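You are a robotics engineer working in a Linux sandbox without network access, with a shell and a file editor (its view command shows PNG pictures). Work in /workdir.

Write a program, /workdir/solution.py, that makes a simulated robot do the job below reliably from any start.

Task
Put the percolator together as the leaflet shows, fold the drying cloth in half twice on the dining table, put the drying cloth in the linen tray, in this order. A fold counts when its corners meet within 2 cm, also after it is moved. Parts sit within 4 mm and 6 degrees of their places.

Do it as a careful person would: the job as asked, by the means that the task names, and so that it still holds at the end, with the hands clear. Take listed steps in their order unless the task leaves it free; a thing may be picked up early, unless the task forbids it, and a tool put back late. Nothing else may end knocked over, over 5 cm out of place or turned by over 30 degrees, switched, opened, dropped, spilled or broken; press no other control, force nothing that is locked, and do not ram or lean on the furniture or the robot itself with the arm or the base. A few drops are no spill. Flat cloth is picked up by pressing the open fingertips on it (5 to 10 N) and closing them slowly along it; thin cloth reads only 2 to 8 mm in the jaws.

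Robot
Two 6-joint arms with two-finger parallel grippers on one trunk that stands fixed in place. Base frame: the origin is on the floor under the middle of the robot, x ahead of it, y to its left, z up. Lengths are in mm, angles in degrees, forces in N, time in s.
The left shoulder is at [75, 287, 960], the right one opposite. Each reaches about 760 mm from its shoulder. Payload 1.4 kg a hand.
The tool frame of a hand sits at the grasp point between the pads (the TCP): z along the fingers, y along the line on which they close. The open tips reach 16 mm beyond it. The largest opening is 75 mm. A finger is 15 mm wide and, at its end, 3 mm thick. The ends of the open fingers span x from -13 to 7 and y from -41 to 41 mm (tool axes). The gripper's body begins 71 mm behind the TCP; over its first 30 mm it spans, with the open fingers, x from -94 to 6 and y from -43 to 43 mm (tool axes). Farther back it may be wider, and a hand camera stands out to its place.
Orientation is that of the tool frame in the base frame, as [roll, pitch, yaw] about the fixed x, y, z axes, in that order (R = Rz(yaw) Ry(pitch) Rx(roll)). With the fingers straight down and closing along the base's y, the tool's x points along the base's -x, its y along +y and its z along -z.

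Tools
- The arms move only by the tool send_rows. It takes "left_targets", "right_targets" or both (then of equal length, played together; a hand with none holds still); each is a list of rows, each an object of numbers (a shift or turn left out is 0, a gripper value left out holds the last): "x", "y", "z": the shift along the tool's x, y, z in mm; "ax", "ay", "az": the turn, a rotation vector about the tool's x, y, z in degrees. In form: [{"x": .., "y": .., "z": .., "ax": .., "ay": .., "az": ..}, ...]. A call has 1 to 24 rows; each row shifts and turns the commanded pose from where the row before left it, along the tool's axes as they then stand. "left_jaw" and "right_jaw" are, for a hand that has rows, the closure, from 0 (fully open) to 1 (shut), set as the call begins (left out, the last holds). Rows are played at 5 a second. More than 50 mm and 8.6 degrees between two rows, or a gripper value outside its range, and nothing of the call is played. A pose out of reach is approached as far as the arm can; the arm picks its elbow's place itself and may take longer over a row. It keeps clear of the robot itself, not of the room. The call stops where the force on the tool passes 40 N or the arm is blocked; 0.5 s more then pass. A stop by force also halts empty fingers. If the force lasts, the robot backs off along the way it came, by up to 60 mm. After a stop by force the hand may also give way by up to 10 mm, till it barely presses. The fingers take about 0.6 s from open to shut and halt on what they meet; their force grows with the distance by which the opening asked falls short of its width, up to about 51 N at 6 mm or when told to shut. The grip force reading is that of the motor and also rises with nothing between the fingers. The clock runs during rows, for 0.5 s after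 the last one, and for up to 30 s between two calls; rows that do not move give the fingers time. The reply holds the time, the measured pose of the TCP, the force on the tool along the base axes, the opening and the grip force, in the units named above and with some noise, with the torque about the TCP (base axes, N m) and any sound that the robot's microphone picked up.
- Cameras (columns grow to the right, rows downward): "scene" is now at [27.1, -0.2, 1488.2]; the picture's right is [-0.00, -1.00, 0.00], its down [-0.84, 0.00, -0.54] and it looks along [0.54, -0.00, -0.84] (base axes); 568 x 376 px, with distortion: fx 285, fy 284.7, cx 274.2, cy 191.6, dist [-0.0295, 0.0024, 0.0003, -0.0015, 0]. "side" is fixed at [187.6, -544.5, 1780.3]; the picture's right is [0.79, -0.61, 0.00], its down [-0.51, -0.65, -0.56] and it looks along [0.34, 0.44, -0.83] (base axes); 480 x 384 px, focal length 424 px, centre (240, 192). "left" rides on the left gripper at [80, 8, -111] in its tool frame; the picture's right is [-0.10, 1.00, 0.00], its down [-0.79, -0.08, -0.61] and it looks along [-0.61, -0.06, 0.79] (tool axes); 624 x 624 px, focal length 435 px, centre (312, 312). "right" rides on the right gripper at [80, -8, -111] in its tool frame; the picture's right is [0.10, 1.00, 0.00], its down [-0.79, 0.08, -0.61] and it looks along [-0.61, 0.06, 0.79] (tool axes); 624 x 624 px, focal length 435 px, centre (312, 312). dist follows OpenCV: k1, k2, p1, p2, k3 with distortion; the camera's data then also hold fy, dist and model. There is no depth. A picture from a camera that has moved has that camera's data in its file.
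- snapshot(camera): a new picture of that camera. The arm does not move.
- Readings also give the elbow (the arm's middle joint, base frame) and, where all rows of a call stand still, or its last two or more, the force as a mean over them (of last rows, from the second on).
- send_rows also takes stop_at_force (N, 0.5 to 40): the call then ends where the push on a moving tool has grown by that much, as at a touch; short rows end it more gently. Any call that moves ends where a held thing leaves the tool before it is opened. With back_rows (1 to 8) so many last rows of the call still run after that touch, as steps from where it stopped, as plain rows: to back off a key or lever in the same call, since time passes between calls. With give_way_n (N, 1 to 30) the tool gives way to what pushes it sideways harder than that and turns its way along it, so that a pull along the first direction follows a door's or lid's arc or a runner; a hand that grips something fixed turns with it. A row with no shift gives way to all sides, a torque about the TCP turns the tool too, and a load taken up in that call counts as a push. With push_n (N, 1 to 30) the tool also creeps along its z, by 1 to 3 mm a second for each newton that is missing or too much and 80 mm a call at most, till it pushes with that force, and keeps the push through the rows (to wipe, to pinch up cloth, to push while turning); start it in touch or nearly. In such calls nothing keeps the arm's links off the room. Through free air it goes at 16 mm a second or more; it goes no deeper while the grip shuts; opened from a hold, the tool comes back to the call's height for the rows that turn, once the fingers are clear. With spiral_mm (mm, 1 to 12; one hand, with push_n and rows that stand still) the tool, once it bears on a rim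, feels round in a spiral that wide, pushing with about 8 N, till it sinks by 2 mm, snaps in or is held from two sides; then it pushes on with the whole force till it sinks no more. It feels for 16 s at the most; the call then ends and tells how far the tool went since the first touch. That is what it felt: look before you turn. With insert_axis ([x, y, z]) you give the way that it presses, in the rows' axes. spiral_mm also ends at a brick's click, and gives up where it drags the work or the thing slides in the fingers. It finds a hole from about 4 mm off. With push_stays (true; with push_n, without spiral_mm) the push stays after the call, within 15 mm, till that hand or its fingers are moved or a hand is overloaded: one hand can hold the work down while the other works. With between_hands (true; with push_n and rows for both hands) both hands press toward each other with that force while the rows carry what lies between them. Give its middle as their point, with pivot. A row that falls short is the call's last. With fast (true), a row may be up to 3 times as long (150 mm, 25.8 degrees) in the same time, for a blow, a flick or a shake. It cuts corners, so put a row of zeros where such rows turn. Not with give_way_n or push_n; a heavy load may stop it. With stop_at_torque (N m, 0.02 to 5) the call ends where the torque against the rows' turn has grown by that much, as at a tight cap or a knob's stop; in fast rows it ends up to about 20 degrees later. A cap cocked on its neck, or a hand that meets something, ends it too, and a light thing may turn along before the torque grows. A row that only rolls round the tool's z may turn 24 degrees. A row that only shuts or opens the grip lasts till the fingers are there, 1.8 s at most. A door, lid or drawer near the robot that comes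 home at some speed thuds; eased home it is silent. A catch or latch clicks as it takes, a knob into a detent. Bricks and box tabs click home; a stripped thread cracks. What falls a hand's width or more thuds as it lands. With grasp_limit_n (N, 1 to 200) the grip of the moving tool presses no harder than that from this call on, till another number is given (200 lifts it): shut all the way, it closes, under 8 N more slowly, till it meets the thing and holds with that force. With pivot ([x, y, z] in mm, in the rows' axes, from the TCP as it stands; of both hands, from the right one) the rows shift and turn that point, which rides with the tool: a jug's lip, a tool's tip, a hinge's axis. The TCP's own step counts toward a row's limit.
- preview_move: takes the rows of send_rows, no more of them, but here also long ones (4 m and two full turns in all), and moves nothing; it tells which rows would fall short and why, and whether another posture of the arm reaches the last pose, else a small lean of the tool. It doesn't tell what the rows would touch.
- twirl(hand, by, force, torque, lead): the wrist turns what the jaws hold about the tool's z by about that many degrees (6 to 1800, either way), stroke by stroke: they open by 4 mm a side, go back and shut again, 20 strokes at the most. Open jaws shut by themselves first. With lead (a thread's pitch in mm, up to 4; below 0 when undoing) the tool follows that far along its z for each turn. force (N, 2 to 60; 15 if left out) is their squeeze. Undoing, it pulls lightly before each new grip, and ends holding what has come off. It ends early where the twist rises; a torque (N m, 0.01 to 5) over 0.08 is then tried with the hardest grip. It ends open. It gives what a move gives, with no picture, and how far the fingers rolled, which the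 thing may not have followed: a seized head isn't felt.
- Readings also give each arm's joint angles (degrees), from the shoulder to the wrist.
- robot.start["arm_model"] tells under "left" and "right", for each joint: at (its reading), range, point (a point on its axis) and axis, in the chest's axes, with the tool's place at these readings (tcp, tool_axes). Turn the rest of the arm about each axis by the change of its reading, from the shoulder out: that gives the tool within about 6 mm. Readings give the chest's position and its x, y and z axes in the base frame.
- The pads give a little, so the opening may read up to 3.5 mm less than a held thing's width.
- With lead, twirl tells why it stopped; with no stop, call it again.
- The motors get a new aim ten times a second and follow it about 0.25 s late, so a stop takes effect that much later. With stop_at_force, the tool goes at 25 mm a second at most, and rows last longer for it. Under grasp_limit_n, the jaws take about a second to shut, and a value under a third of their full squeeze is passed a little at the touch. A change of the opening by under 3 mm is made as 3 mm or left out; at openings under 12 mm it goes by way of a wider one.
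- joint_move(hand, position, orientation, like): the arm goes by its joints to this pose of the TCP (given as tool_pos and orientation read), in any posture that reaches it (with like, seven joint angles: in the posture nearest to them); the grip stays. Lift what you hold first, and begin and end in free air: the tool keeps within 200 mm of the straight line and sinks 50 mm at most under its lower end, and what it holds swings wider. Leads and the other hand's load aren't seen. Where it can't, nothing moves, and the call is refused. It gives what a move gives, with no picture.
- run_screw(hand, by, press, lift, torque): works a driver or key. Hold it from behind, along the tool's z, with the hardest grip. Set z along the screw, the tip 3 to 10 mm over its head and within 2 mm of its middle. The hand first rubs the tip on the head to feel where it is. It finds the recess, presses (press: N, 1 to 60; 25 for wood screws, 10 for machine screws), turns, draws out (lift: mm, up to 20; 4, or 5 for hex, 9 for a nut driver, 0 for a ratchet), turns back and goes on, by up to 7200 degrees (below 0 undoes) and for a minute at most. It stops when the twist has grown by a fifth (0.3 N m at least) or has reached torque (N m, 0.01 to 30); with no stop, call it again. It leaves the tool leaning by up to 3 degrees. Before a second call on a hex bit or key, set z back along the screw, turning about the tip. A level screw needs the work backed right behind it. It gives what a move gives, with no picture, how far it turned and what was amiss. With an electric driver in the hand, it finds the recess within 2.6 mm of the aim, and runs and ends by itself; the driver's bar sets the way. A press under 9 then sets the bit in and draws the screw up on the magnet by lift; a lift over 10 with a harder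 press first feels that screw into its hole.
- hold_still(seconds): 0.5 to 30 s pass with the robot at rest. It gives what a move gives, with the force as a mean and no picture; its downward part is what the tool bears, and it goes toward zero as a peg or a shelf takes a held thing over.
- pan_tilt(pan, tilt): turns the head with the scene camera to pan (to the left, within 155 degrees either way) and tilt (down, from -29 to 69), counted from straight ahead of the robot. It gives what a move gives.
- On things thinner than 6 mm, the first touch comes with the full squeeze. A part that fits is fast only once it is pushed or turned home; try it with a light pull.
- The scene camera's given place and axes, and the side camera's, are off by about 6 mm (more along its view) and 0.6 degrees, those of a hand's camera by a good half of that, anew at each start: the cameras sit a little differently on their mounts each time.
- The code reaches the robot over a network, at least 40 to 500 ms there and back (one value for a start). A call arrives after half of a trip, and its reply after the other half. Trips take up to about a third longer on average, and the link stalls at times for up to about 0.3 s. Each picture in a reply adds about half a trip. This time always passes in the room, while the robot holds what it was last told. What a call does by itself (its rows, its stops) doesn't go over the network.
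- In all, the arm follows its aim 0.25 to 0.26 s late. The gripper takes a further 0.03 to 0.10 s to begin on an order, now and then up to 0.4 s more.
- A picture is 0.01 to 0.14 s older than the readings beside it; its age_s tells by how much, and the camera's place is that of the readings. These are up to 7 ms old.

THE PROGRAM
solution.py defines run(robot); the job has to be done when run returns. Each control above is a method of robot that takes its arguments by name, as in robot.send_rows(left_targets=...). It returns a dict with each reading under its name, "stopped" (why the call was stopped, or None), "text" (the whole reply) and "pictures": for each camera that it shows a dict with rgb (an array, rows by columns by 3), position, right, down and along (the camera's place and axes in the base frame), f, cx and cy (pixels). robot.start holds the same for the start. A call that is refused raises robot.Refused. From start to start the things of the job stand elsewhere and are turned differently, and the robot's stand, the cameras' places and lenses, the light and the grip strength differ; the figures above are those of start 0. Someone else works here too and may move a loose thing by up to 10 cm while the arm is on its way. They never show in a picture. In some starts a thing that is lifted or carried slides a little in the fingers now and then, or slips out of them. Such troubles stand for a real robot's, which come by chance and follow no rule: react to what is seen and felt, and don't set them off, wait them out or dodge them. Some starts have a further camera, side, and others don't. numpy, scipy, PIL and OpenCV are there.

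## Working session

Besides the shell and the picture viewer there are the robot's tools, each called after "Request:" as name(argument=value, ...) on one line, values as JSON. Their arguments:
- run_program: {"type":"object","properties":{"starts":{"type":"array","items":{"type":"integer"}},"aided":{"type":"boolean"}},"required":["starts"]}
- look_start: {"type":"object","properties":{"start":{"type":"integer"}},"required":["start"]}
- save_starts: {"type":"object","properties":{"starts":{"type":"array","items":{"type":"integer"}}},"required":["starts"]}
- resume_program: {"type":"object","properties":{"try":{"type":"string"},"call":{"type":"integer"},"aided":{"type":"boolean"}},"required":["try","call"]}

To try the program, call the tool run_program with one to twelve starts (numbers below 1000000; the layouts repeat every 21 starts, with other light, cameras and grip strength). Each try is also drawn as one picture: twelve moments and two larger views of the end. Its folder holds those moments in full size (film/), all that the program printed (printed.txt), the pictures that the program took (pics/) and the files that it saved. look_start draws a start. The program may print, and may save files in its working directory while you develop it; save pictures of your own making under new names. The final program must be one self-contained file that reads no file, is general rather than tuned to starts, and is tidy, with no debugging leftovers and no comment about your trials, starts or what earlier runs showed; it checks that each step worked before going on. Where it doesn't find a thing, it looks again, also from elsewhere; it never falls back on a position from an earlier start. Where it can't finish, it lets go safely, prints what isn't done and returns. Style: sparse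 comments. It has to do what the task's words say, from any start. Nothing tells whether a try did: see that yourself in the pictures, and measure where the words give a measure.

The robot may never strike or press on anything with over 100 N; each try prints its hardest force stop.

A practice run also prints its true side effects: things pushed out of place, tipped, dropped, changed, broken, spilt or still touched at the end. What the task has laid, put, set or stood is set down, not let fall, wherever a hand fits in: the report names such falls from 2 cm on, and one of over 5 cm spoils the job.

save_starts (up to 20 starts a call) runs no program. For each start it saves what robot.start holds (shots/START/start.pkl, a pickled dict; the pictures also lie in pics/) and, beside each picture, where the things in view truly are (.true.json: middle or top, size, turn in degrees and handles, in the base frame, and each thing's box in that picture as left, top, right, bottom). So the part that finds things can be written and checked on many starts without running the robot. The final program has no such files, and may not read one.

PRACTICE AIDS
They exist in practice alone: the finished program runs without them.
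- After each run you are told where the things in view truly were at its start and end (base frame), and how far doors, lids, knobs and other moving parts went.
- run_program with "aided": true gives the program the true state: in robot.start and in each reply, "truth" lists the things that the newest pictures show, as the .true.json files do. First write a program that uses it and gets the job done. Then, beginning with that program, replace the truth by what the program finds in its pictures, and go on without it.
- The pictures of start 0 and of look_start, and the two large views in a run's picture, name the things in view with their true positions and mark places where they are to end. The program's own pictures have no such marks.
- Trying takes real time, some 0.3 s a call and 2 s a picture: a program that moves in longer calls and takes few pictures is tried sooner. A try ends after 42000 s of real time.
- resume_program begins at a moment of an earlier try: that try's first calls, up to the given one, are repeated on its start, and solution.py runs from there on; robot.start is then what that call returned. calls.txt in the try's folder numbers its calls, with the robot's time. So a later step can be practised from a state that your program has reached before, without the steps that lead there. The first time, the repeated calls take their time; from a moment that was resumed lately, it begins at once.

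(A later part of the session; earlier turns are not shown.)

```bash
cd /workdir; cat dev/src/a_debug.py dev/src/b_vision.py
```

```text
np.set_printoptions(suppress=True,precision=2,linewidth=200,legacy='1.25')  #D
_LOG=[None,0,0]  #D
def LOG(*a,level=1):  #D
    if _LOG[0] is None: _LOG[0]=open('log.txt','a')  #D
    print(*[round(float(x),2) if isinstance(x,(float,np.floating)) else (' '.join(str(y) for y in x) if isinstance(x,tuple) else x) for x in a],file=_LOG[0],flush=True)  #D
def SHOW(job,view,parts,matches):  #D
    im=view.rgb[...,::-1].copy()  #D
    for b in parts:  #D
        if b.known:  #D
            o=Outline(view,b,job.covers(view))  #D
            for x in (o.projected()[0] if len(o.points) else []): cv2.circle(im,tuple(np.int32(x*16)),6,(0,0,255) if (matches.get(b.name) or 0)>MATCH else (255,0,255),-1,shift=4)  #D
    _LOG[1]+=1; cv2.imwrite(f'v{_LOG[1]:03d}.jpg',im,[1,92])  #D
    LOG(f'  v{_LOG[1]}',view.name,' '.join(f'{k}:{v:.2f}' for k,v in matches.items() if v is not None))  #D
_T={}  #D
_NAMES={'coffee pot':'pot','pump stem':'stem','copper spring':'spring','coffee filter cup':'cup','spreader plate':'plate','coffee pot lid':'lid','amber knob':'knob','drying cloth':'cloth','linen tray':'tray'}  #D
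def NOTE(reply):  #D
    _LOG[2]+=1  #D
    for t in reply.get('truth') or []: _T.setdefault(_NAMES.get(t['name'],t['name']),{}).update(t)  #D
def TRUE(name,ref=None):  #D
    if name not in _T or ref and ref not in _T: return ''  #D
    t=_T[name]; return str((np.r_[t['centre'][:2],t['foot_top_z'][0]-750]-(np.r_[_T[ref]['centre'][:2],0] if ref else 0)).tolist())+' tilt '+str(t.get('tilt'))  #D
def _classes():  #D
    import sys,types  #D
    m=sys.modules['sol']=types.ModuleType('sol')  #D
    for k,v in list(globals().items()):  #D
        if isinstance(v,type) and v.__module__ in(Belief.__module__,'sol',Part.__module__,Trouble.__module__) and v.__module__!='builtins' or isinstance(v,type) and k in('Belief','Arm','Shape','Part','Tray','Leaflet','Fingers','View','Room','Job','Assembler','Folder'): setattr(m,k,v)  #D
    for k,v in vars(m).items():  #D
        if isinstance(v,type): v.__module__='sol'  #D
def KEEP(job,name):  #D
    import pickle; _classes(); d={k:v for k,v in vars(job).items() if k not in('robot','reply')}  #D
    if d.get('scene'): d['scene'].maps={}  #D
    pickle.dump((d,_LOG[1:]),open(f'k{_LOG[2]}_{name}.pkl','wb')); LOG('KEEP',name,'call',_LOG[2])  #D
def AGAIN(cls,robot,path):  #D
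    import pickle; _classes(); j=cls.__new__(cls); d,_LOG[1:]=pickle.load(open(path,'rb')); vars(j).update(d); j.robot=robot  #D
    for n,p in j.parts.items(): p.shape=SHAPES[n]  #D
    for f in j.fingers.values(): f.__init__(f.arm)  #D
    return j  #D


class Shape:
    """A body of revolution: its section (radius, height), the corners that show as rims, the sides as outlines."""

    GRAIN = 4

    def __init__(self, section, rims, sides):
        self.section, self.rims, self.sides = np.array(section, float), rims, sides
        self.radius, self.height = self.section.max(0)
        solid = np.zeros((int(self.height + 20) * self.GRAIN, int(self.radius + 10) * self.GRAIN), np.uint8)
        cv2.fillPoly(solid, [np.int32((self.section + [0, 10]) * self.GRAIN * 16)], 1, shift=4)
        self.field = np.float32(distance_transform_edt(1 - solid) - distance_transform_edt(solid)) / self.GRAIN

    def distance(self, points):
        r, z = np.hypot(points[..., 0], points[..., 1]), points[..., 2] + 10
        column = np.minimum(r * self.GRAIN + 0.5, self.field.shape[1] - 1).astype(int)
        row = np.clip(z * self.GRAIN + 0.5, 0, len(self.field) - 1).astype(int)
        return self.field[row, column] + np.maximum(np.hypot(r - column / self.GRAIN, z - row / self.GRAIN) - 0.2, 0)

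    def marks(self):
        """Points on the body, with sign 1, and on the table before and beside it, with sign -1."""
        outline = polyline(self.section, 0.5)
        weights, turns = np.cumsum(outline[:, 0]), level(np.arange(48) * 137.5)
        r, z = outline[np.searchsorted(weights, (np.arange(48) + 0.5) / 48 * weights[-1])].T
        body, ring = 0.85 * r[:, None] * turns + z[:, None] * UP, (1.15 * self.radius + 6) * level(np.linspace(65, 295, 16))
        return np.vstack([body, ring]), np.r_[np.ones(48), -np.ones(16)]

    def edges(self, eye, step):
        """Points and tangents of the edges for a camera at eye."""
        reach, toward = np.hypot(eye[0], eye[1]) + 1e-6, np.arctan2(eye[1], eye[0])
        slopes, found = np.diff(self.section, axis=0), []
        for k in self.rims:
            r, z = self.section[abs(k)]
            angles = np.linspace(0, 2 * np.pi, max(12, int(2 * np.pi * r / step)), endpoint=False)
            if k < 0:
                lit = [dz * (reach * np.cos(angles - toward) - r) - dr * (eye[2] - z) for dr, dz in slopes[-k - 1:-k + 1]]
                angles = angles[lit[0] * lit[1] < 0]
            found += [(r, z, a, 0, 0, 1) for a in angles]
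        for k in self.sides:
            (r, z), (dr, dz) = self.section[k], slopes[k]
            graze, count = (r + dr / dz * (eye[2] - z)) / reach, max(1, int(np.hypot(dr, dz) / step))
            if abs(graze) < 1:
                found += [(r + t * dr, z + t * dz, toward + side * np.arccos(graze), dr, dz, 0)
                          for t in (np.arange(count) + 0.5) / count for side in (-1, 1)]
        r, z, a, dr, dz, da = np.array(found).T
        c, s = np.cos(a), np.sin(a)
        return np.c_[r * c, r * s, z], unit(np.c_[dr * c - da * s, dr * s + da * c, dz])

    def hides(self, points, eye):
        rays, middle, size = unit(eye - points), UP * self.height / 2, np.hypot(self.radius, self.height / 2)
        along = ((middle - points) * rays).sum(1)
        near = (norm(points + along[:, None] * rays - middle) < size) & (along > -size) & (along < norm(eye - points))
        steps = np.maximum(along[near, None] + np.arange(-size, size, 1.2), 0.9)
        near[near] = (self.distance(points[near, None] + steps[..., None] * rays[near, None]) < -0.3).any(1)
        return near


SHAPES = {
    "pot": Shape([(0, 0), (46.9, 0), (46.9, 114.8), (43.8, 114.8), (43.8, 4), (0, 4)], [1, 2, 3], [1]),
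    "stem": Shape([(0, 0), (41.4, 0), (41.4, 3.2), (4.8, 11.5), (4.8, 46.5), (10.9, 46.5), (10.9, 50.4), (4.8, 50.4),
                   (4.8, 126.5), (3.5, 131), (0, 131)], [1, 2, 5, 6, 9], [2, 3, 5, 7, 8]),
    "spring": Shape([(6.2, 0), (8.6, 0), (8.6, 20), (6.2, 20), (6.2, 0)], [1, 2, 3], [1]),
    "cup": Shape([(5.3, 0), (29, 0), (29, 39.9), (25.95, 39.9), (25.95, 3), (8.7, 3), (8.7, 38), (5.3, 38), (5.3, 0)],
                 [1, 2, 3, 6, 7], [1]),
    "plate": Shape([(5.3, 0), (29.5, 0), (29.5, 2.7), (11, 2.7), (11, 14), (5.3, 14), (5.3, 0)], [1, 2, 3, 4, 5], [3]),
    "lid": Shape([(39, 0), (42.2, 0), (42.2, 7), (47.9, 7), (47.9, 9.2), (14.5, 32.4), (14.5, 45.8), (9.8, 45.8),
                  (9.8, 33), (0, 33), (0, 30), (12, 30), (39, 11)], [1, 3, 4, 5, 6, 7], [1, 4, 5]),
    "knob": Shape([(0, 0), (9.2, 0), (9.2, 8.15), (14.1, 8.15), (14.85, 16.9), (12.6, 23.6), (7.2, 30), (0, 30)],
                  [1, 3, -4, -5, -6], [1, 3, 4, 5]),
}


# Mean and spread of each thing's colour, as View.tints counts it.
TINTS = {
    "table": [(0, 0, -0.1), (0.1, 0.13, 0.45)],
    "pot": [(0.27, 0.32, -0.9), (0.16, 0.13, 0.6)],
    "stem": [(0.13, 0.15, -0.3), (0.08, 0.08, 0.6)],
    "spring": [(-0.36, -0.36, -0.85), (0.16, 0.2, 0.45)],
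    "cup": [(0.11, 0.12, -1.2), (0.12, 0.12, 0.5)],
    "plate": [(-0.15, -0.62, -0.4), (0.13, 0.25, 0.6)],
    "lid": [(0.36, 0.4, -0.7), (0.18, 0.15, 0.5)],
    "knob": [(-0.37, -0.54, -0.35), (0.13, 0.22, 0.4)],
}


class Part:
    """One part of the percolator, standing in the room or riding in a hand."""

    def __init__(self, name, belief):
        self.name, self.belief, self.shape = name, belief, SHAPES[name]
        self.holder, self.hold, self.frame, self.pivot = None, None, EYE, 0.0
        self.known = self.sure = self.seated = False
        belief.reset(name, 0, np.ones(5))

    def put(self, place, spread, rise=0.1, tilt=0.03):
        self.holder, self.frame, self.pivot, self.known = None, EYE, 0.0, True
        self.belief.reset(self.name, np.r_[place, 0, 0], [spread, spread, rise, tilt * DEG, tilt * DEG])

    def attach(self, arm):
        """From here on its place counts from the TCP, in upright axes with y along the jaws' travel."""
        (p, R), (tool_p, tool_R) = self.pose(), arm.pose()
        ahead = unit(np.cross(tool_R[:, 1], R[:, 2]))
        axis = R[:, 2] if self.name == "knob" else np.cross(ahead, tool_R[:, 1])
        self.holder, self.frame = arm, tool_R.T @ np.c_[ahead, np.cross(axis, ahead), axis]
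        self.pivot, self.hold = (tool_p - p) @ axis, np.r_[(p - tool_p) @ ahead, 0, 0, 0, 0]
        self.belief.reset(self.name, self.hold, np.zeros(5))

    def anchor(self):
        p, R = self.holder.pose() if self.holder else (np.zeros(3), EYE)
        return p + R @ self.frame @ self.belief[self.name][:3], R @ self.frame

    def pose(self):
        p, R = self.anchor()
        R = R @ rot(np.r_[self.belief[self.name][3:], 0])
        return p - self.pivot * R[:, 2], R

    def at(self, height=0.0):
        p, R = self.pose()
        return p + height * R[:, 2]

    def twist(self):
        own = self.belief.place(self.name, twists(*self.anchor())[:, :5])
        return own + self.holder.twist() if self.holder else own

    def edges(self, eye, step):
        return self.shape.edges(eye, step)

    def hides(self, points, eye):
        p, R = self.pose()
        return self.shape.hides((points - p) @ R, (eye - p) @ R)


class Tray:
    """The linen tray; its x runs along its length."""

    HALF, WALL, FLOOR, HEIGHT = np.array([135.0, 105.0]), 8.0, 7.0, 30.0

    def __init__(self, belief):
        self.name, self.belief, self.known = "tray", belief, False
        belief.reset("tray", 0, np.ones(3))

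    def put(self, place, yaw, spread):
        self.known = True
        self.belief.reset("tray", [*place[:2], yaw * DEG], [spread, spread, spread / 250])

    def pose(self):
        x, y, yaw = self.belief["tray"]
        return np.array([x, y, TABLE]), rot(UP * yaw)

    def twist(self):
        return self.belief.place("tray", twists(self.pose()[0], EYE)[:, [0, 1, 5]])

    def ring(self, beyond, height, step):
        x, y = self.HALF + beyond
        return polyline([(x, y, height), (-x, y, height), (-x, -y, height), (x, -y, height), (x, y, height)], step)

    def marks(self):
        rim, outside = self.ring(-self.WALL / 2, self.HEIGHT, 30), self.ring(16, self.HEIGHT / 2, 30)
        return np.vstack([rim, outside]), np.r_[np.ones(len(rim)), -np.ones(len(outside))]

    def edges(self, eye, step):
        points, tangents = [], []
        for axis, sign in itertools.product((0, 1), (-1, 1)):
            out, along, half = sign * EYE[axis], EYE[1 - axis], self.HALF[axis]
            lines = [(half, self.HEIGHT), (half - self.WALL, self.HEIGHT),
                     (half, 0) if eye @ out > half else (half - self.WALL, self.FLOOR)]
            for (reach, height), t in itertools.product(lines, np.arange(20, self.HALF[1 - axis] - 20, 3 * step)):
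                points += [reach * out + height * UP + side * t * along for side in (-1, 1)]
                tangents += [along, along]
        return np.array(points), np.array(tangents)


class Leaflet:
    """The board that leans at the back of the table, given by the middle of its foot."""

    HALF, LENGTH, SLOPE = 210.0, 305.0, np.array([0.515, 0, 0.857])

    def __init__(self, foot, yaw):
        self.foot, self.R = foot, rot(UP * yaw * DEG)

    @classmethod
    def marks(cls):
        """Points on its nine drawings, with sign 1, and between them, with sign -1."""
        cells = [(across, up) for across in range(-3, 4) for up in range(1, 7) if (across, up) != (2, 6)]
        return (np.array([65 * across * EYE[1] + 44 * up * cls.SLOPE for across, up in cells]),
                np.array([1.0 if across % 2 == 0 and up % 2 else -1.0 for across, up in cells]))

    def hides(self, points, eye):
        axes = self.R @ np.c_[self.SLOPE, EYE[1], np.cross(EYE[1], self.SLOPE)]
        points, eye = (points - self.foot) @ axes, (eye - self.foot) @ axes
        share = eye[2] / np.minimum(eye[2] - points[:, 2:], -1e-3)
        hit = eye + share * (points - eye)
        return (share[:, 0] < 1) & (np.abs(hit[:, 1]) < self.HALF + 5) & (hit[:, 0] < self.LENGTH + 10)

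    def distance(self, points):
        x, y, z = np.moveaxis((points - self.foot) @ self.R, -1, 0)
        board = np.max([self.SLOPE[0] * z - self.SLOPE[2] * x, -x, z - self.LENGTH * self.SLOPE[2], 0 * x], 0)
        return np.minimum(np.hypot(board, np.maximum(np.abs(y) - self.HALF, 0)) - 5, 200 - x)


class Fingers:
    """The fingers as a camera sees them; y counts outward from a finger's inner face."""

    LINES = [
        (1, [(5.37, 2.32, 16), (5.2, 5.01, 1.75), (5.49, 7.26, -12.1), (5.59, 15.14, -31.31), (5.63, 24.36, -53.47)]),
        (1, [(4.52, -0.07, 15.33), (-4.97, -0.1, 15.29)]),
        (1, [(-6.53, -0.09, 14.44), (-13.73, -0.08, 6.82), (-19.43, -0.02, 0.46), (-28.02, 0.44, -9.86),
             (-39.26, 1.16, -22.54), (-49.12, 0.83, -39.35)]),
        (-1, [(5.45, 2.66, 16), (5.35, 5.24, 2.3), (5.51, 7.76, -12.33), (5.57, 14.37, -28.24), (5.57, 22.08, -46.59)]),
        (-1, [(4.47, 0.28, 15.17), (-5.03, 0.26, 15.15)]),
        (-1, [(-6.02, 0.2, 14.03), (-13.03, 0.23, 6.59), (-18.71, 0.31, 0.54), (-26.8, 0.77, -9.66)]),
    ]
    DEPTHS = [-70, -57, -45, -31, -22, -12, 0, 14, 16]
    THICKNESS = [26, 26, 21, 15, 11.5, 7.5, 5.3, 2.9, 2.6]
    FAR_SIDE = [-94, -94, -62, -45, -39, -30, -19.5, -6.5, -5]

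    def __init__(self, arm):
        self.arm, self.name = arm, "fingers"
        self.pose, self.twist = arm.pose, arm.twist

    def edges(self, eye, step):
        points, tangents = [], []
        for side, line in self.LINES:
            line = (np.array(line) + [0, self.arm.width / 2, 0]) * [1, side * self.arm.mirror, 1]
            for a, b in zip(line, line[1:]):
                count = int(norm(b - a) / 1.5)
                points += [a + (b - a) * (k + 0.5) / count for k in range(count)]
                tangents += [b - a] * count
        return np.array(points), unit(np.array(tangents))

    def hides(self, points, eye):
        p, R = self.pose()
        points, eye = (points - p) @ R, (eye - p) @ R
        z = np.arange(17.0, -63, -1.5)
        share = (z - eye[2]) / np.maximum(points[:, 2:] - eye[2], 1e-3)
        x, y = (eye[k] + share * (points[:, k:k + 1] - eye[k]) for k in (0, 1))
        y = np.abs(y) - self.arm.width / 2
        inside = ((y > -0.4) & (y < np.interp(z, self.DEPTHS, self.THICKNESS) + 1.5) & (x < 6.5)
                  & (x > np.interp(z, self.DEPTHS, self.FAR_SIDE) - 1.5) & (share < 1))
        return inside.any(1) | (x[:, -1] < 9)


class View:
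    """One picture, with its camera's pose as it is believed to be."""

    def __init__(self, picture, name, belief, arm=None):
        self.name, self.belief, self.arm = name, belief, arm
        self.f, self.centre = picture["f"], np.array([picture["cx"], picture["cy"]]) - 0.5
        self.given, self.rgb = picture_pose(picture), np.asarray(picture["rgb"], np.uint8)
        if "dist" in picture:
            lens = np.array([[self.f, 0, self.centre[0]], [0, picture.get("fy", self.f), self.centre[1]], [0, 0, 1]])
            ideal = np.array([[self.f, 0, self.centre[0]], [0, self.f, self.centre[1]], [0, 0, 1]])
            maps = cv2.initUndistortRectifyMap(lens, np.array(picture["dist"], float), EYE, ideal,
                                               self.rgb.shape[1::-1], cv2.CV_32FC1)
            self.rgb = cv2.remap(self.rgb, *maps, cv2.INTER_CUBIC, borderMode=cv2.BORDER_REPLICATE)
        self.size = np.array(self.rgb.shape[1::-1])
        self.image = cv2.GaussianBlur(np.sqrt(self.rgb.astype(np.float32) + 8) * 16, (0, 0), 0.7)
        self.maps = {}
        if arm:
            arm.R = self.given[1] @ arm.mount[1].T
            arm.p = self.given[0] - arm.R @ arm.mount[0]
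            belief.reset(arm.side + " play", 0, arm.PLAY)
        elif name not in belief.index:
            belief.reset(name, 0, [5, 5, 8] + [0.6 * DEG] * 3)

    def pose(self):
        if self.arm:
            (p, R), error = self.arm.pose(), self.belief[self.name + " mount"]
            return p + R @ (self.arm.mount[0] + error[:3]), R @ rot(error[3:]) @ self.arm.mount[1]
        (p, R), error = self.given, self.belief[self.name]
        return p + R @ error[:3], R @ rot(error[3:])

    def twist(self):
        if self.arm:
            own = twists(self.pose()[0], self.arm.pose()[1])
            return self.arm.twist() + self.belief.place(self.name + " mount", own)
        return self.belief.place(self.name, twists(*self.pose()))

    def project(self, points):
        p, R = self.pose()
        seen = (points - p) @ R
        return seen[..., :2] / np.maximum(seen[..., 2:], 1) * self.f + self.centre

    def cast(self, pixels, height=TABLE):
        """Where the rays through these pixels meet a level plane."""
        p, R = self.pose()
        rays = (np.asarray(pixels) - self.centre) / self.f @ R[:, :2].T + R[:, 2]
        return p + rays * (height - p[2]) / np.minimum(rays[..., 2:], -1e-3)

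    def shows(self, pixels, margin=5):
        return ((pixels > margin) & (pixels < self.size - 1 - margin)).all(-1)

    def motion(self, points):
        """How the pixels of these points move per unit of twist: n x 2 x 6."""
        p, R = self.pose()
        seen = (points - p) @ R
        depth = np.maximum(seen[:, 2], 1)[:, None, None]
        shift = (R.T[:2] - seen[:, :2, None] / depth * R[:, 2]) * self.f / depth
        return np.concatenate([shift, np.cross(points[:, None], shift)], -1)

    def free(self):
        """1 for the pixels that the camera's own hand leaves free."""
        if "free" not in self.maps:
            pixels = grid(*(np.arange(4.0, size, 8) for size in self.size))
            hidden = np.zeros(pixels.shape[:2], bool)
            if self.arm:
                hidden = Fingers(self.arm).hides(self.cast(pixels.reshape(-1, 2)), self.pose()[0]).reshape(hidden.shape)
            self.maps["free"] = cv2.resize(cv2.erode(np.float32(~hidden.T), None), tuple(map(int, self.size)))
        return self.maps["free"]

    def tints(self):
        """Logs of green to red, of blue to green and of the brightness, less those of the table top."""
        if "tints" not in self.maps:
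            r, g, b = np.log(cv2.GaussianBlur(self.rgb.astype(np.float32) + 8, (0, 0), 0.7)).transpose(2, 0, 1)
            tints, wood = np.dstack([g - r, b - g, (r + g + b) / 3]), np.array([-0.04, -0.08, 5.1])
            pixels = self.project(grid(np.arange(290, 660, 8), np.arange(-380, 560, 8), [TABLE]).reshape(1, -1, 3))
            seen = sample(tints, pixels)[self.shows(pixels) & (sample(self.free(), pixels) > 0.9)]
            seen = seen[(np.abs(seen - wood) < [0.2, 0.25, 0.8]).all(1)]
            self.maps["tints"] = tints - np.float32(np.median(np.vstack([seen, [wood] * 20]), 0))
        return self.maps["tints"]

    def likeness(self, name):
        """How much each pixel has this thing's colour, from 0 to 1."""
        tint, spread = np.float32(TINTS[name])
        return np.exp(-0.5 * np.square((self.tints() - tint) / spread).sum(2))

    def teal(self):
        tints = self.tints()
        return cv2.morphologyEx(np.uint8((tints[..., 0] > 0.42) & (tints[..., 1] < 0.5 * tints[..., 0] + 0.05)), cv2.MORPH_OPEN, np.ones((2, 2)))

    def cloth(self, height=TABLE + 2):
        """The points of the cloth's dark stripes, taken to lie at this height."""
        return self.cast(np.argwhere(self.teal())[:, ::-1], height)

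    def match(self, tone, marks, places, yaws, floor):
        """For each place and yaw: how well a tone picture follows the signs of the marks, from -1 to 1."""
        points, signs = marks
        pixels = self.project(places[:, None] + points @ rot(np.multiply.outer(yaws * DEG, UP)).swapaxes(-1, -2))
        values, weights = sample(np.dstack([tone, self.free()]), pixels).transpose(2, 0, 1)
        weights = weights * self.shows(pixels, 1)
        shares = [weights[:, signs == sign].mean(1) + 1e-6 for sign in (1, -1)]
        high, low = ((values * weights)[:, signs == sign].mean(1) / share for sign, share in zip((1, -1), shares))
        scatter = (np.square(values - np.where(signs > 0, high[:, None], low[:, None])) * weights).mean(1)
        contrast = (high - low) / np.sqrt((high - low) ** 2 + 4 * scatter + floor ** 2)
        return contrast * np.clip(2 * np.minimum(*shares) - 0.4, 0, 1)

    def directions(self, blur):
        """Edge strength by doubled angle, as two channels."""
        if blur not in self.maps:
            smooth = cv2.GaussianBlur(self.image, (0, 0), min(0.6 * blur, 1.3))
            gx, gy = cv2.Sobel(smooth, -1, 1, 0) / 8, cv2.Sobel(smooth, -1, 0, 1) / 8
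            xx, xy, yy = (gx * gx).mean(2), (gx * gy).mean(2), (gy * gy).mean(2)
            field = np.dstack([xx - yy, 2 * xy]) / (xx + yy + 9)[..., None]
            self.maps[blur] = cv2.GaussianBlur(field, (0, 0), 0.6 * blur) if blur > 1.5 else field
        return self.maps[blur]

    def nearest_edges(self, pixels, normals, reach):
        """Offsets along the normals to the best edge within reach, and the edges' strength from 0 to 1."""
        steps = np.arange(-reach - 1.5, reach + 1.6, 0.5)
        line = pixels[:, None] + steps[:, None] * normals[:, None]
        sideways = normals[:, None, ::-1] * [-1.2, 1.2]
        profile = sum(sample(self.image, line + k * sideways, cv2.INTER_CUBIC) for k in (-1, 0, 1)) / 3
        slope = np.sqrt(np.square(profile[:, 2:] - profile[:, :-2]).mean(2))
        middle = slope[:, 1:-1]
        merit = ((middle > slope[:, :-2]) & (middle >= slope[:, 2:])) * middle / (middle + 8)
        best, rows = (merit * np.exp(-0.5 * (steps[2:-2] / (0.6 * reach)) ** 2)).argmax(1), np.arange(len(pixels))
        a, b, c = (slope[rows, best + k] for k in range(3))
        offsets = steps[best + 2] + np.clip(0.25 * (a - c) / np.minimum(a - 2 * b + c, -1e-6), -0.5, 0.5)
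        return offsets, (merit[rows, best] > 0) * np.clip((b - 2) / 8, 0, 1)


def sample(image, pixels, how=cv2.INTER_LINEAR):
    return cv2.remap(image, pixels.astype(np.float32), None, how, borderMode=cv2.BORDER_REPLICATE)


class Outline:
    """The edges of one body that a view should show."""

    def __init__(self, view, body, covers):
        self.view, self.body = view, body
        (p, R), eye = body.pose(), view.pose()[0]
        points, tangents = body.edges((eye - p) @ R, max(norm(eye - p) - 40, 60) * 3.2 / view.f)
        world = points @ R.T + p
        seen = view.shows(view.project(world)) & ((world - eye) @ view.pose()[1][:, 2] > 25)
        for cover in covers:
            seen[seen] = ~cover.hides(world[seen], eye)
        self.points, self.tangents = points[seen], tangents[seen]

    def projected(self):
        p, R = self.body.pose()
        world = self.points @ R.T + p
        pixels = self.view.project(world)
        along = unit(self.view.project(world + 0.1 * self.tangents @ R.T) - pixels)
        return pixels, along[:, ::-1] * [-1, 1], self.view.motion(world), self.body.twist() - self.view.twist()

    def lock(self, belief):
        """Search all poses that the belief allows, from coarse to fine, and move its mean to the best."""
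        pixels, normals, motion, twist = self.projected()
        pick = slice(None, None, 1 + len(pixels) // 130)
        pixels, normals, motion = pixels[pick], normals[pick], motion[pick].reshape(-1, 6)
        values, vectors = np.linalg.eigh(belief.cov)
        root = vectors * np.sqrt(np.maximum(values, 0))
        u, s, vt = np.linalg.svd(motion @ twist @ root, full_matrices=False)
        modes, spread = (u * s)[:, :6].T.reshape(6, -1, 2), s[:6] / np.sqrt(len(pixels))
        doubled = np.c_[normals[:, 0] ** 2 - normals[:, 1] ** 2, 2 * normals.prod(1)]
        blurs = [b for b in (24, 12, 6, 3, 1.5) if np.prod(1 + 2 * np.floor(3.5 * spread / b + 0.3)) < 15000] or [24]
        best, spans = np.zeros((1, 6)), np.floor(3.5 * spread / blurs[-1] + 0.3)
        for blur in [b for b in (24, 12, 6, 3, 1.5) if b <= blurs[-1]]:
            grid = itertools.product(*(np.arange(-n, n + 1) * blur / (s + 1e-9) for n, s in zip(spans, spread)))
            tries = (best[:, None] + np.array(list(grid))).reshape(-1, 6)[:32000]
            field = sample(self.view.directions(blur), pixels + np.tensordot(tries, modes, 1))
            merit = np.einsum("tnk,nk->t", field, doubled) / len(pixels) * np.exp(-0.015 * np.square(tries).sum(1))
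            best, spans = tries[np.argsort(-merit)[:20]], 1.0 * (spread > blur / 6)
        belief.mean = belief.mean + root @ vt[:6].T @ best[0]

    def measure(self, reach):
        """Rows and misses for the filter, and the share of the edges that lie where they should."""
        pixels, normals, motion, twist = self.projected()
        offsets, strength = self.view.nearest_edges(pixels, normals, reach)
        weights = strength / np.sqrt(1 + (offsets / (0.25 * reach)) ** 2)
        weights *= np.sqrt(min(1, 30 / (np.square(weights).sum() + 1e-9))) / 0.35
        rows = np.einsum("nk,nkt->nt", normals, motion) * weights[:, None] @ twist
        return rows, offsets * weights, np.mean(np.minimum(1, 3 * strength) * (np.abs(offsets) < 0.9))


def refine(belief, prior, outlines, reaches):
    for reach in reaches:
        rows, misses, shares = zip(*(outline.measure(reach) for outline in outlines))
        belief.update(prior, np.vstack(rows), np.hstack(misses))
    return shares


def track(view, bodies, covers, lock=True):
    """Fit these bodies to the picture and learn from it. Gives each body's match: None where it is out of sight."""
    belief, matches, found = view.belief, {}, []
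    first = belief.save()
    for body in bodies:
        prior, outline = belief.save(), Outline(view, body, covers)
        matches[body.name] = None
        if len(outline.points) >= 16 and lock:
            outline.lock(belief)
            outline = Outline(view, body, covers)
        if len(outline.points) >= 16:
            matches[body.name] = refine(belief, prior, [outline], (4, 3, 2, 2))[0]
        if (matches[body.name] or 0) > MATCH:
            found.append(outline)
        else:
            belief.restore(prior)
    if len(found) > 1:
        refine(belief, first, found, (2, 2))
    return matches
```

```bash
cd /workdir; cat dev/src/c_room.py dev/src/d_drive.py dev/src/e_find.py
```

```text
def box_distance(points, middle, half, yaw=0.0):
    beyond = np.abs((points - middle) @ rot(UP * yaw * DEG)) - half
    return norm(np.maximum(beyond, 0)) + np.minimum(beyond.max(-1), 0)


def hand_balls(arm, width):
    """Balls (x, y, z, radius) that outline a hand in its tool frame."""
    balls = []
    for z, side in itertools.product(np.r_[16:-50:-4, -57, -63, -69], (-1, 1)):
        thick, far = (np.interp(z, Fingers.DEPTHS, v) for v in (Fingers.THICKNESS, Fingers.FAR_SIDE))
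        corners = [(5.4, thick), (far, 0), (far, thick)] + [(5.4, 0), (far / 3, thick), (far / 1.5, thick)] * int(z % 12 == 4 or z < -50)
        balls += [(x, side * (width / 2 + y), z, 0) for x, y in corners]
    balls += [(x, y, -76, 10) for x in (-86, -65, -44, -23, -2) for y in (-36, -12, 12, 36)]
    balls += [(x, y, -102, 16) for x in (-80, -44, -8) for y in (-30, 30)]
    balls += [(-44, 0, -125, 36), (-44, 0, -165, 36), (5, 0, -130, 13), (30, 0, -130, 13), (55, 0, -130, 13)]
    return np.array(balls + [(87, -9 * arm.mirror, -123, 20)])


class Room:
    """What stands about, for keeping the arms clear of it."""

    def __init__(self, belief):
        self.parts = {name: Part(name, belief) for name in SHAPES}
        self.arms = {}
        self.pot_yaw, self.leaflet, self.tray = 0.0, None, Tray(belief)

    def standing(self):
        return [part for part in self.parts.values() if part.known and not part.holder]

    def distance(self, points, skip=()):
        """From these points to the nearest thing other than the table."""
        gaps = [box_distance(points, [0, 0, 600], [162, 470, 268])]
        for part in self.standing():
            if part not in skip:
                p, R = part.pose()
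                gaps.append(part.shape.distance((points - p) @ R))
        if self.parts["pot"].known:
            x, y, z = np.moveaxis((points - self.parts["pot"].at()) @ rot(UP * self.pot_yaw * DEG), -1, 0)
            wings = np.hypot(np.maximum(np.abs(x) - 85, 0), np.maximum(np.abs(z - 68) - 39, 0))
            gaps.append(np.hypot(np.hypot(wings, np.maximum(52 - np.abs(x), 0)), y) - 8)
        if self.leaflet:
            gaps.append(self.leaflet.distance(points))
        if self.tray.known and self.tray not in skip:
            p, R = self.tray.pose()
            gaps.append(box_distance(points, p, np.r_[Tray.HALF, Tray.HEIGHT], heading(R[:, 0])))
        return np.min(gaps, 0)

    def balls(self, arm, q, width=None, load=True):
        """Centres and radii of the balls that outline an arm and its load, for a batch of joint angles."""
        p, R, axes, joints = arm.true_chain(q)
        balls = hand_balls(arm, arm.width if width is None else width)
        if load and arm.load:
            (tool_p, tool_R), (load_p, load_R) = arm.pose(), arm.load.pose()
            skin = np.array([r * level(yaw) + z * UP for r, z in arm.load.shape.section if z == 0 or r > 20
                             for yaw in range(0, 360, 45)])
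            balls = np.vstack([balls, np.c_[(skin @ load_R.T + load_p - tool_p) @ tool_R, np.zeros(len(skin))]])
        links = np.concatenate([joints[..., 3:5, :], joints[..., 4:5, :] - 25 * axes[..., 4:5, :] * arm.mirror,
                                (joints[..., 2:3, :] + 2 * joints[..., 3:4, :]) / 3], -2)
        centres = np.concatenate([balls[:, :3] @ R.swapaxes(-1, -2) + p[..., None, :], links], -2)
        return centres, np.r_[balls[:, 3], 45, 38, 38, 42]

    def clearance(self, arm, q, width=None, skip=(), load=True, table=0.0):
        """Least gap between an arm and all else; the fingers' gap to the table counts as greater by `table`."""
        centres, radii = self.balls(arm, q, width, load)
        gaps = np.minimum(self.distance(centres, skip), centres[..., 2] - TABLE + table * (radii == 0)) - radii
        gaps = np.minimum(gaps, norm((centres - arm.base)[..., :2]) - radii - 32 + np.maximum(centres[..., 2] - 1050, 0))
        other = self.arms["left" if arm.side == "right" else "right"]
        theirs, their_radii = self.balls(other, other.q)
        big, their_big = radii > 15, their_radii > 15
        apart = norm(centres[..., big, None, :] - theirs[their_big]) - radii[big, None] - their_radii[their_big]
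        return np.minimum(gaps.min(-1), apart.min((-1, -2)) - 25)

    def route(self, arm, goal, margin=20.0):
        """Joint angles from here to the goal, by way of raised poses where the direct way is not clear."""
        ends, stops = np.array([arm.q, goal]), []
        for q in ends:
            p, R = arm.true_chain(q)[:2]
            inward = unit((arm.base - p) * [1, 1, 0])
            shifts = [up * UP + back * inward for up in (30, 70, 120, 180, 250) for back in (0, 50, 120)]
            stops.append([q] + list(arm.solve(p + np.array(shifts), R, lever=25)[0]))
        allowed = np.minimum(self.clearance(arm, ends) - 0.5, margin)
        tips, known = arm.true_chain(ends)[0], {}

        def leg(a, b):
            if (a, b) not in known:
                first, last = stops[a[0]][a[1]], stops[b[0]][b[1]]
                qs = np.linspace(first, last, int(np.abs(last - first).max() / 0.03) + 2)
                away = norm(arm.true_chain(qs)[0][:, None] - tips)
                wanted = np.minimum((allowed + 0.25 * np.maximum(away - 25, 0)).min(1), margin)
                known[a, b] = (self.clearance(arm, qs) - wanted).min(), qs
            return known[a, b]

        places = [arm.true_chain(np.array(qs))[0] for qs in stops]
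        ways = sorted(itertools.product(range(len(stops[0])), repeat=2), key=lambda w: norm(
            np.diff([tips[0], places[0][w[0]], places[1][w[1]], tips[1]], axis=0)).sum())
        best = -np.inf, None
        for i, j in ways:
            legs, worst = [((0, 0), (0, i)), ((1, j), (1, 0)), ((0, i), (1, j))], np.inf
            for a, b in legs:
                worst = min(worst, leg(a, b)[0]) if worst > best[0] else worst
            if worst > best[0]:
                best = worst, np.vstack([leg(*legs[k])[1] for k in (0, 2, 1)])
            if worst >= 0:
                break
        LOG("route", i, j, round(best[0], 1), allowed)  #D
        if best[0] < -0.8 * margin:
            raise Trouble(f"no clear way for the {arm.side} arm")
        return best[1]


def between(start, goal, step, turn=7.5):
    """Poses along the straight way to the goal, at most a step and a turn apart."""
    swing = rotvec(goal[1] @ start[1].T)
    count = int(max(norm(goal[0] - start[0]) / step, norm(swing) / DEG / turn)) + 1
    return [(start[0] + (goal[0] - start[0]) * k / count, rot(swing * k / count) @ start[1]) for k in range(1, count + 1)]


class Driver:
    """Moves the arms in true coordinates and takes the pictures."""

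    def __init__(self, robot):
        self.robot, self.belief = robot, Belief()
        self.room = Room(self.belief)
        self.room.arms = self.arms = {side: Arm(side, robot.start, self.belief) for side in ("left", "right")}
        self.left, self.right, self.parts = self.arms["left"], self.arms["right"], self.room.parts
        self.fingers = {side: Fingers(arm) for side, arm in self.arms.items()}

    def take(self, reply, moved=()):
        cut_short = reply["stopped"] or "short" in reply["text"]
        for arm in self.arms.values():
            arm.read(reply)
            if cut_short and arm in moved:
                arm.aim = arm.p, arm.R
        self.reply = reply; _LOG[2] += 1  #D
        if "short" in reply["text"]: LOG("SHORT", " | ".join(l for l in reply["text"].splitlines() if "short" in l)[:600])  #D
        if reply["stopped"]: LOG("STOP", reply["stopped"])  #D
        LOG("   t", reply["time"], *[(a.side[0], a.pose()[0].round(1), (a.p - a.aim[0]).round(1), a.force, a.width) for a in moved], level=2)  #D
        return reply["stopped"]

    def play(self, paths, rest=1, **options):
        """Send the arms through these poses, given as the readings count; says why they stopped, if they did."""
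        count, rows = max(map(len, paths.values())) + rest, {}
        for arm, path in paths.items():
            path = [arm.aim] + list(path)
            path += path[-1:] * (count + 1 - len(path))
            rows[arm] = [(dict(zip(("x", "y", "z", "ax", "ay", "az"),
                                   map(float, np.r_[(b[0] - a[0]) @ a[1], rotvec(a[1].T @ b[1]) / DEG]))), b)
                         for a, b in zip(path, path[1:])]
        for k in range(0, count, 24):
            for arm in rows:
                arm.aim = rows[arm][k:k + 24][-1][1]
            targets = {arm.side + "_targets": [row for row, _ in rows[arm][k:k + 24]] for arm in rows}
            stopped = self.take(self.robot.send_rows(**targets, **options), rows)
            if stopped:
                return stopped
        return None

    def glide(self, arm, p, R, step=30.0, **options):
        """Straight to a true pose."""
        return self.play({arm: between(arm.aim, arm.reading_for(p, R), step)}, **options)

    def nudge(self, arm, shift, turn=np.zeros(3), step=20.0, via=(), **options):
        """Shift the commanded pose, by way of points given from the end."""
        end, R, path = arm.aim[0] + shift, rot(turn) @ arm.aim[1], [arm.aim]
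        for offset in [*via, 0]:
            path += between(path[-1], (end + offset, R), step)
        return self.play({arm: path[1:]}, **options)

    def settle(self, arm, p, R, within=1.0, tries=4):
        for _ in range(tries):
            now_p, now_R = arm.pose()
            turn = rotvec(R @ now_R.T)
            if norm(p - now_p) < within and norm(turn) < within * DEG or self.nudge(arm, p - now_p, turn):
                return

    def travel(self, arm, p, R, lever=200.0):
        """To a true pose by a clear way."""
        qs = self.room.route(arm, arm.solve(p, R, lever)[0])
        poses, path, step = list(zip(*arm.chain(qs)[:2])), [arm.aim], 32 if arm.load else 45
        for pose, after in zip(poses, poses[1:] + [None]):
            if after is None or len(between(path[-1], after, step)) > 1:
                path += between(path[-1], pose, step + 3, 8.3)
        stopped = self.play({arm: path[1:]}, rest=2)
        if stopped:
            raise Trouble(f"the {arm.side} arm was stopped on its way: {stopped}")
        if norm(arm.aim[0] - arm.p) > 7 or norm(rotvec(arm.aim[1] @ arm.R.T)) > 2.5 * DEG:
            LOG("RESYNC", arm.aim[0] - arm.p, rotvec(arm.aim[1] @ arm.R.T) / DEG)  #D
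            arm.aim = arm.p, arm.R

    def park(self, arm):
        p = np.array([190, -520 * arm.mirror, 1020.0])
        if norm(arm.pose()[0] - p) > 30:
            self.travel(arm, p, facing(-55 * arm.mirror, 5))

    def jaws(self, arm, width, rest=3, **options):
        return self.play({arm: []}, rest, **{arm.side + "_jaw": float(np.clip(1 - width / 75, 0, 1))}, **options)

    def view(self, camera):
        reply = self.robot.snapshot(camera=camera)
        NOTE(reply)  #D
        return View(reply["pictures"][camera], camera, self.belief, self.arms.get(camera))

    def covers(self, view):
        things = [part for part in self.parts.values() if part.known] + [self.room.leaflet, self.fingers.get(view.name)]
        return [thing for thing in things if thing]

    def calibrate(self, arm):
        """Find how the hand's camera sits, from its own fingers."""
        for width in (75, 24, 48):
            self.jaws(arm, width, rest=5)
            view = self.view(arm.side)
            match = track(view, [self.fingers[arm.side]], [])
            LOG("calibrate", arm.side, match, self.belief[arm.side + " mount"])  #D


BY_SIZE = ("pot", "lid", "cup", "plate", "stem", "knob", "spring")
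SPOTS = grid(np.arange(190, 860, 4), np.arange(-660, 240, 4), [TABLE]).reshape(-1, 3)


class Finder(Driver):
    """Finds the things on the table, and finds them again when they have been moved."""

    def __init__(self, robot):
        super().__init__(robot)
        self.scene, self.pot_votes, self.first_places = None, np.zeros(36), []

    def survey(self):
        for arm in self.arms.values():
            self.park(arm)
            self.calibrate(arm)
        self.overview()
        for name in BY_SIZE:
            if not self.parts[name].sure:
                self.locate(self.parts[name])
        self.first_places = [part.at() for part in self.parts.values()]
        track(self.scene, self.loose(), self.covers(self.scene))
        self.find_furniture(self.scene)

    def overview(self):
        self.park(self.right)
        self.scene = self.view("scene")
        self.find_furniture(self.scene)
        for part in self.loose():
            if not part.sure:
                self.search(self.scene, part)
        self.vote_on_pot(self.scene)
        SHOW(self, self.scene, self.loose(), {})  #D

    def loose(self):
        return [self.parts[name] for name in BY_SIZE if not self.parts[name].seated and not self.parts[name].holder]

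    def stack(self):
        return [part for part in self.parts.values() if part.seated or part.name == "pot"]

    def find_furniture(self, view):
        tints, tray = view.tints(), self.room.tray
        foot, yaw, score = self.sweep(view, -np.clip(tints[..., 2], -1.2, 0.3), Leaflet.marks(), (480, 820), (-300, 400), 20, 0.1)
        LOG("leaflet", foot, yaw, score)  #D
        if score > 0.8:
            self.room.leaflet = Leaflet(foot, yaw)
        warmth = np.clip(-tints[..., 0] - tints[..., 1], -0.05, 0.5)
        place, yaw, score = self.sweep(view, warmth, tray.marks(), (280, 740), (100, 760), 90, 0.05)
        LOG("tray", place, yaw, score)  #D
        if score > 0.58:
            tray.put(place, yaw, 12)

    @staticmethod
    def sweep(view, tone, marks, xs, ys, turn, floor):
        """The place and yaw at which the marks fit best, coarsely and then finely."""
        xs, ys, yaws = np.arange(*xs, 12), np.arange(*ys, 12), np.arange(-turn, turn + 1, 10)
        for blur in (2.0, 1.5):
            tries, smooth = grid(xs, ys, [TABLE]).reshape(-1, 3), cv2.GaussianBlur(tone, (0, 0), blur)
            scores = np.array([view.match(smooth, marks, tries, yaw, floor) for yaw in yaws])
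            k, i = np.unravel_index(scores.argmax(), scores.shape)
            place, yaw = tries[i], yaws[k]
            xs, ys, yaws = place[0] + np.arange(-15, 16, 3), place[1] + np.arange(-15, 16, 3), yaw + np.arange(-8, 9, 2)
        return place, yaw, scores.max()

    @staticmethod
    def colour_fit(view, part, places):
        tone = view.likeness(part.name) - view.likeness("table")
        return view.match(tone, part.shape.marks(), places, heading(places - view.pose()[0]), 0.8)

    def move(self, part, place, spread):
        shift = (place - part.at()) * [1, 1, 0]
        for rider in self.stack() if part.name == "pot" else []:
            rider.put(rider.at() + shift, spread, 0.5, 0.3)
        part.put(place, spread)

    def search(self, view, part):
        """Look for a part anywhere in a picture: its colour proposes places, its edges decide."""
        eye, pixels = view.pose()[0], view.project(SPOTS + part.shape.height / 4 * UP)
        glow = cv2.dilate(view.likeness(part.name) * view.free(), None, iterations=4)
        coloured = view.shows(pixels) & (sample(glow, pixels.reshape(2, -1, 2)).ravel() > 0.4)
        places, behind = SPOTS[coloured], view.cast(pixels[coloured])
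        others = [cover for cover in self.covers(view) if cover not in (self.stack() if part.name == "pot" else [part])]
        for other in others:
            free = ~other.hides(behind, eye)
            if other in self.room.standing():
                free &= norm((places - other.at())[:, :2]) > other.shape.radius + part.shape.radius - 8
            places, behind = places[free], behind[free]
        if not len(places):
            return False
        scores, before, known, best = self.colour_fit(view, part, places), self.belief.save(), part.known, (0, None)
        for _ in range(4):
            place, score = places[scores.argmax()], scores.max()
            if score < (0.5 if view.arm else 0.3):
                break
            scores[norm(places - place) < part.shape.radius + 12] = 0
            self.move(part, place, 5)
            match = track(view, [part], self.covers(view))[part.name] or 0
            LOG("    candidate", part.name, place[:2], score, match)  #D
            if match > 0.62 and match + score > best[0]:
                best = match + score, part.at()
            self.belief.restore(before)
        part.known = known
        if best[0]:
            self.move(part, best[1], 30)
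            track(view, [part], self.covers(view), lock=False)
            self.belief.loosen([part.name], [1, 1, 0, 0, 0])
            part.sure = bool(view.arm)
            LOG("found", part.name, view.name, part.at())  #D
            if part.name == "pot":
                self.pot_votes *= 0
        return bool(best[0])

    def vote_on_pot(self, view):
        """Which way spout and handle stand out, from all pictures so far."""
        pot, eye = self.parts["pot"], view.pose()[0]
        if pot.known:
            wings = polyline([(66, 0, 45), (76, 0, 62), (76, 0, 92)], 6)
            points = np.vstack([wings, wings * [-1, 1, 1]]) @ rot(np.outer(np.arange(36) * 5 * DEG, UP)).swapaxes(-1, -2) + pot.at()
            pixels = view.project(points)
            counted = view.shows(pixels) & (sample(view.free(), pixels) > 0.9)
            for part in self.room.standing():
                counted[counted] = ~part.hides(view.cast(pixels[counted]), eye)
            tone = cv2.dilate(np.maximum(view.likeness("pot"), view.tints()[..., 2] < -1.2), None)
            self.pot_votes += ((sample(tone, pixels) - 0.4) * counted).sum(1)
            self.room.pot_yaw = 5.0 * self.pot_votes.argmax()

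    def scan(self, view, wanted=None):
        """Fit all loose parts to a hand's picture, and search it for those that are not where they were."""
        parts = [part for part in self.loose() if part.known]
        for part in parts:
            self.belief.loosen([part.name], [0.4, 0.4, 0, 0, 0])
        matches = track(view, parts, self.covers(view))
        SHOW(self, view, parts, matches)  #D
        for part in self.loose():
            match = matches.get(part.name)
            if match is not None and match > MATCH:
                part.sure = part.sure or match > 0.62 and self.colour_fit(view, part, part.at()[None])[0] > 0.5
            elif match is not None and self.in_plain_sight(view, part):
                LOG("DOUBT", part.name, match)  #D
                part.sure = False
            if not part.sure or part is wanted and (match or 0) < MATCH:
                if self.search(view, part):
                    matches[part.name] = 1.0
        if (matches.get("pot") or 0) > MATCH:
            self.vote_on_pot(view)
        return matches

    def in_plain_sight(self, view, part):
        points = part.shape.marks()[0][:48] + part.at()
        seen = view.shows(view.project(points))
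        for cover in self.covers(view):
            if cover is not part:
                seen[seen] = ~cover.hides(points[seen], view.pose()[0])
        return seen.mean() > 0.7

    def lookout(self, arm, target, swing=0.0, height=185.0):
        """A picture from where this hand's camera has a clear view of the target."""
        swings, pitches = grid(np.arange(-60, 61, 15), np.arange(-14, 56, 8)).reshape(-1, 2).T
        R = facing(heading(target - arm.base) + swings, pitches)
        p = target + height * R[..., 2] / R[:, 2:, 2]
        q, miss = arm.solve(p, R)
        cost = (np.abs(swings - swing) + np.abs(pitches - 10) + 1000 * (miss > 1)
                + 10 * np.maximum(35 - self.room.clearance(arm, q), 0))
        rim = target + 12 * level(np.arange(0, 360, 90)) + 4 * UP
        for part in self.room.standing():
            if norm((part.at() - target)[:2]) > 25:
                cost += [150 * part.hides(rim, eye).mean() for eye in p + R @ arm.mount[0]]
        self.travel(arm, p[cost.argmin()], R[cost.argmin()])
        return self.view(arm.side)

    def locate(self, part):
        """Make sure of where a part stands, looking from more and more places."""
        part.sure = False
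        for attempt in range(3):
            for swing in (0, 45, -45):
                if part.known and not part.sure:
                    self.scan(self.lookout(self.right, part.at() * [1, 1, 0] + TABLE * UP, swing), part)
            if part.sure:
                return
            part.known, pot = part.name == "pot" and part.known, self.parts["pot"]
            if attempt == 1:
                middle = pot.at() if pot.known else self.right.base * [0, 1, 0] + [450, 0, TABLE]
                for yaw, swing in ((0, 45), (-40, -45), (40, 45), (-100, 0), (180, 0), (110, 0)):
                    self.scan(self.lookout(self.right, middle + 150 * level(yaw), swing), part)
                    if part.sure:
                        return
            elif attempt == 0:
                self.overview()
        raise Trouble(f"the {part.name} was not found")
```

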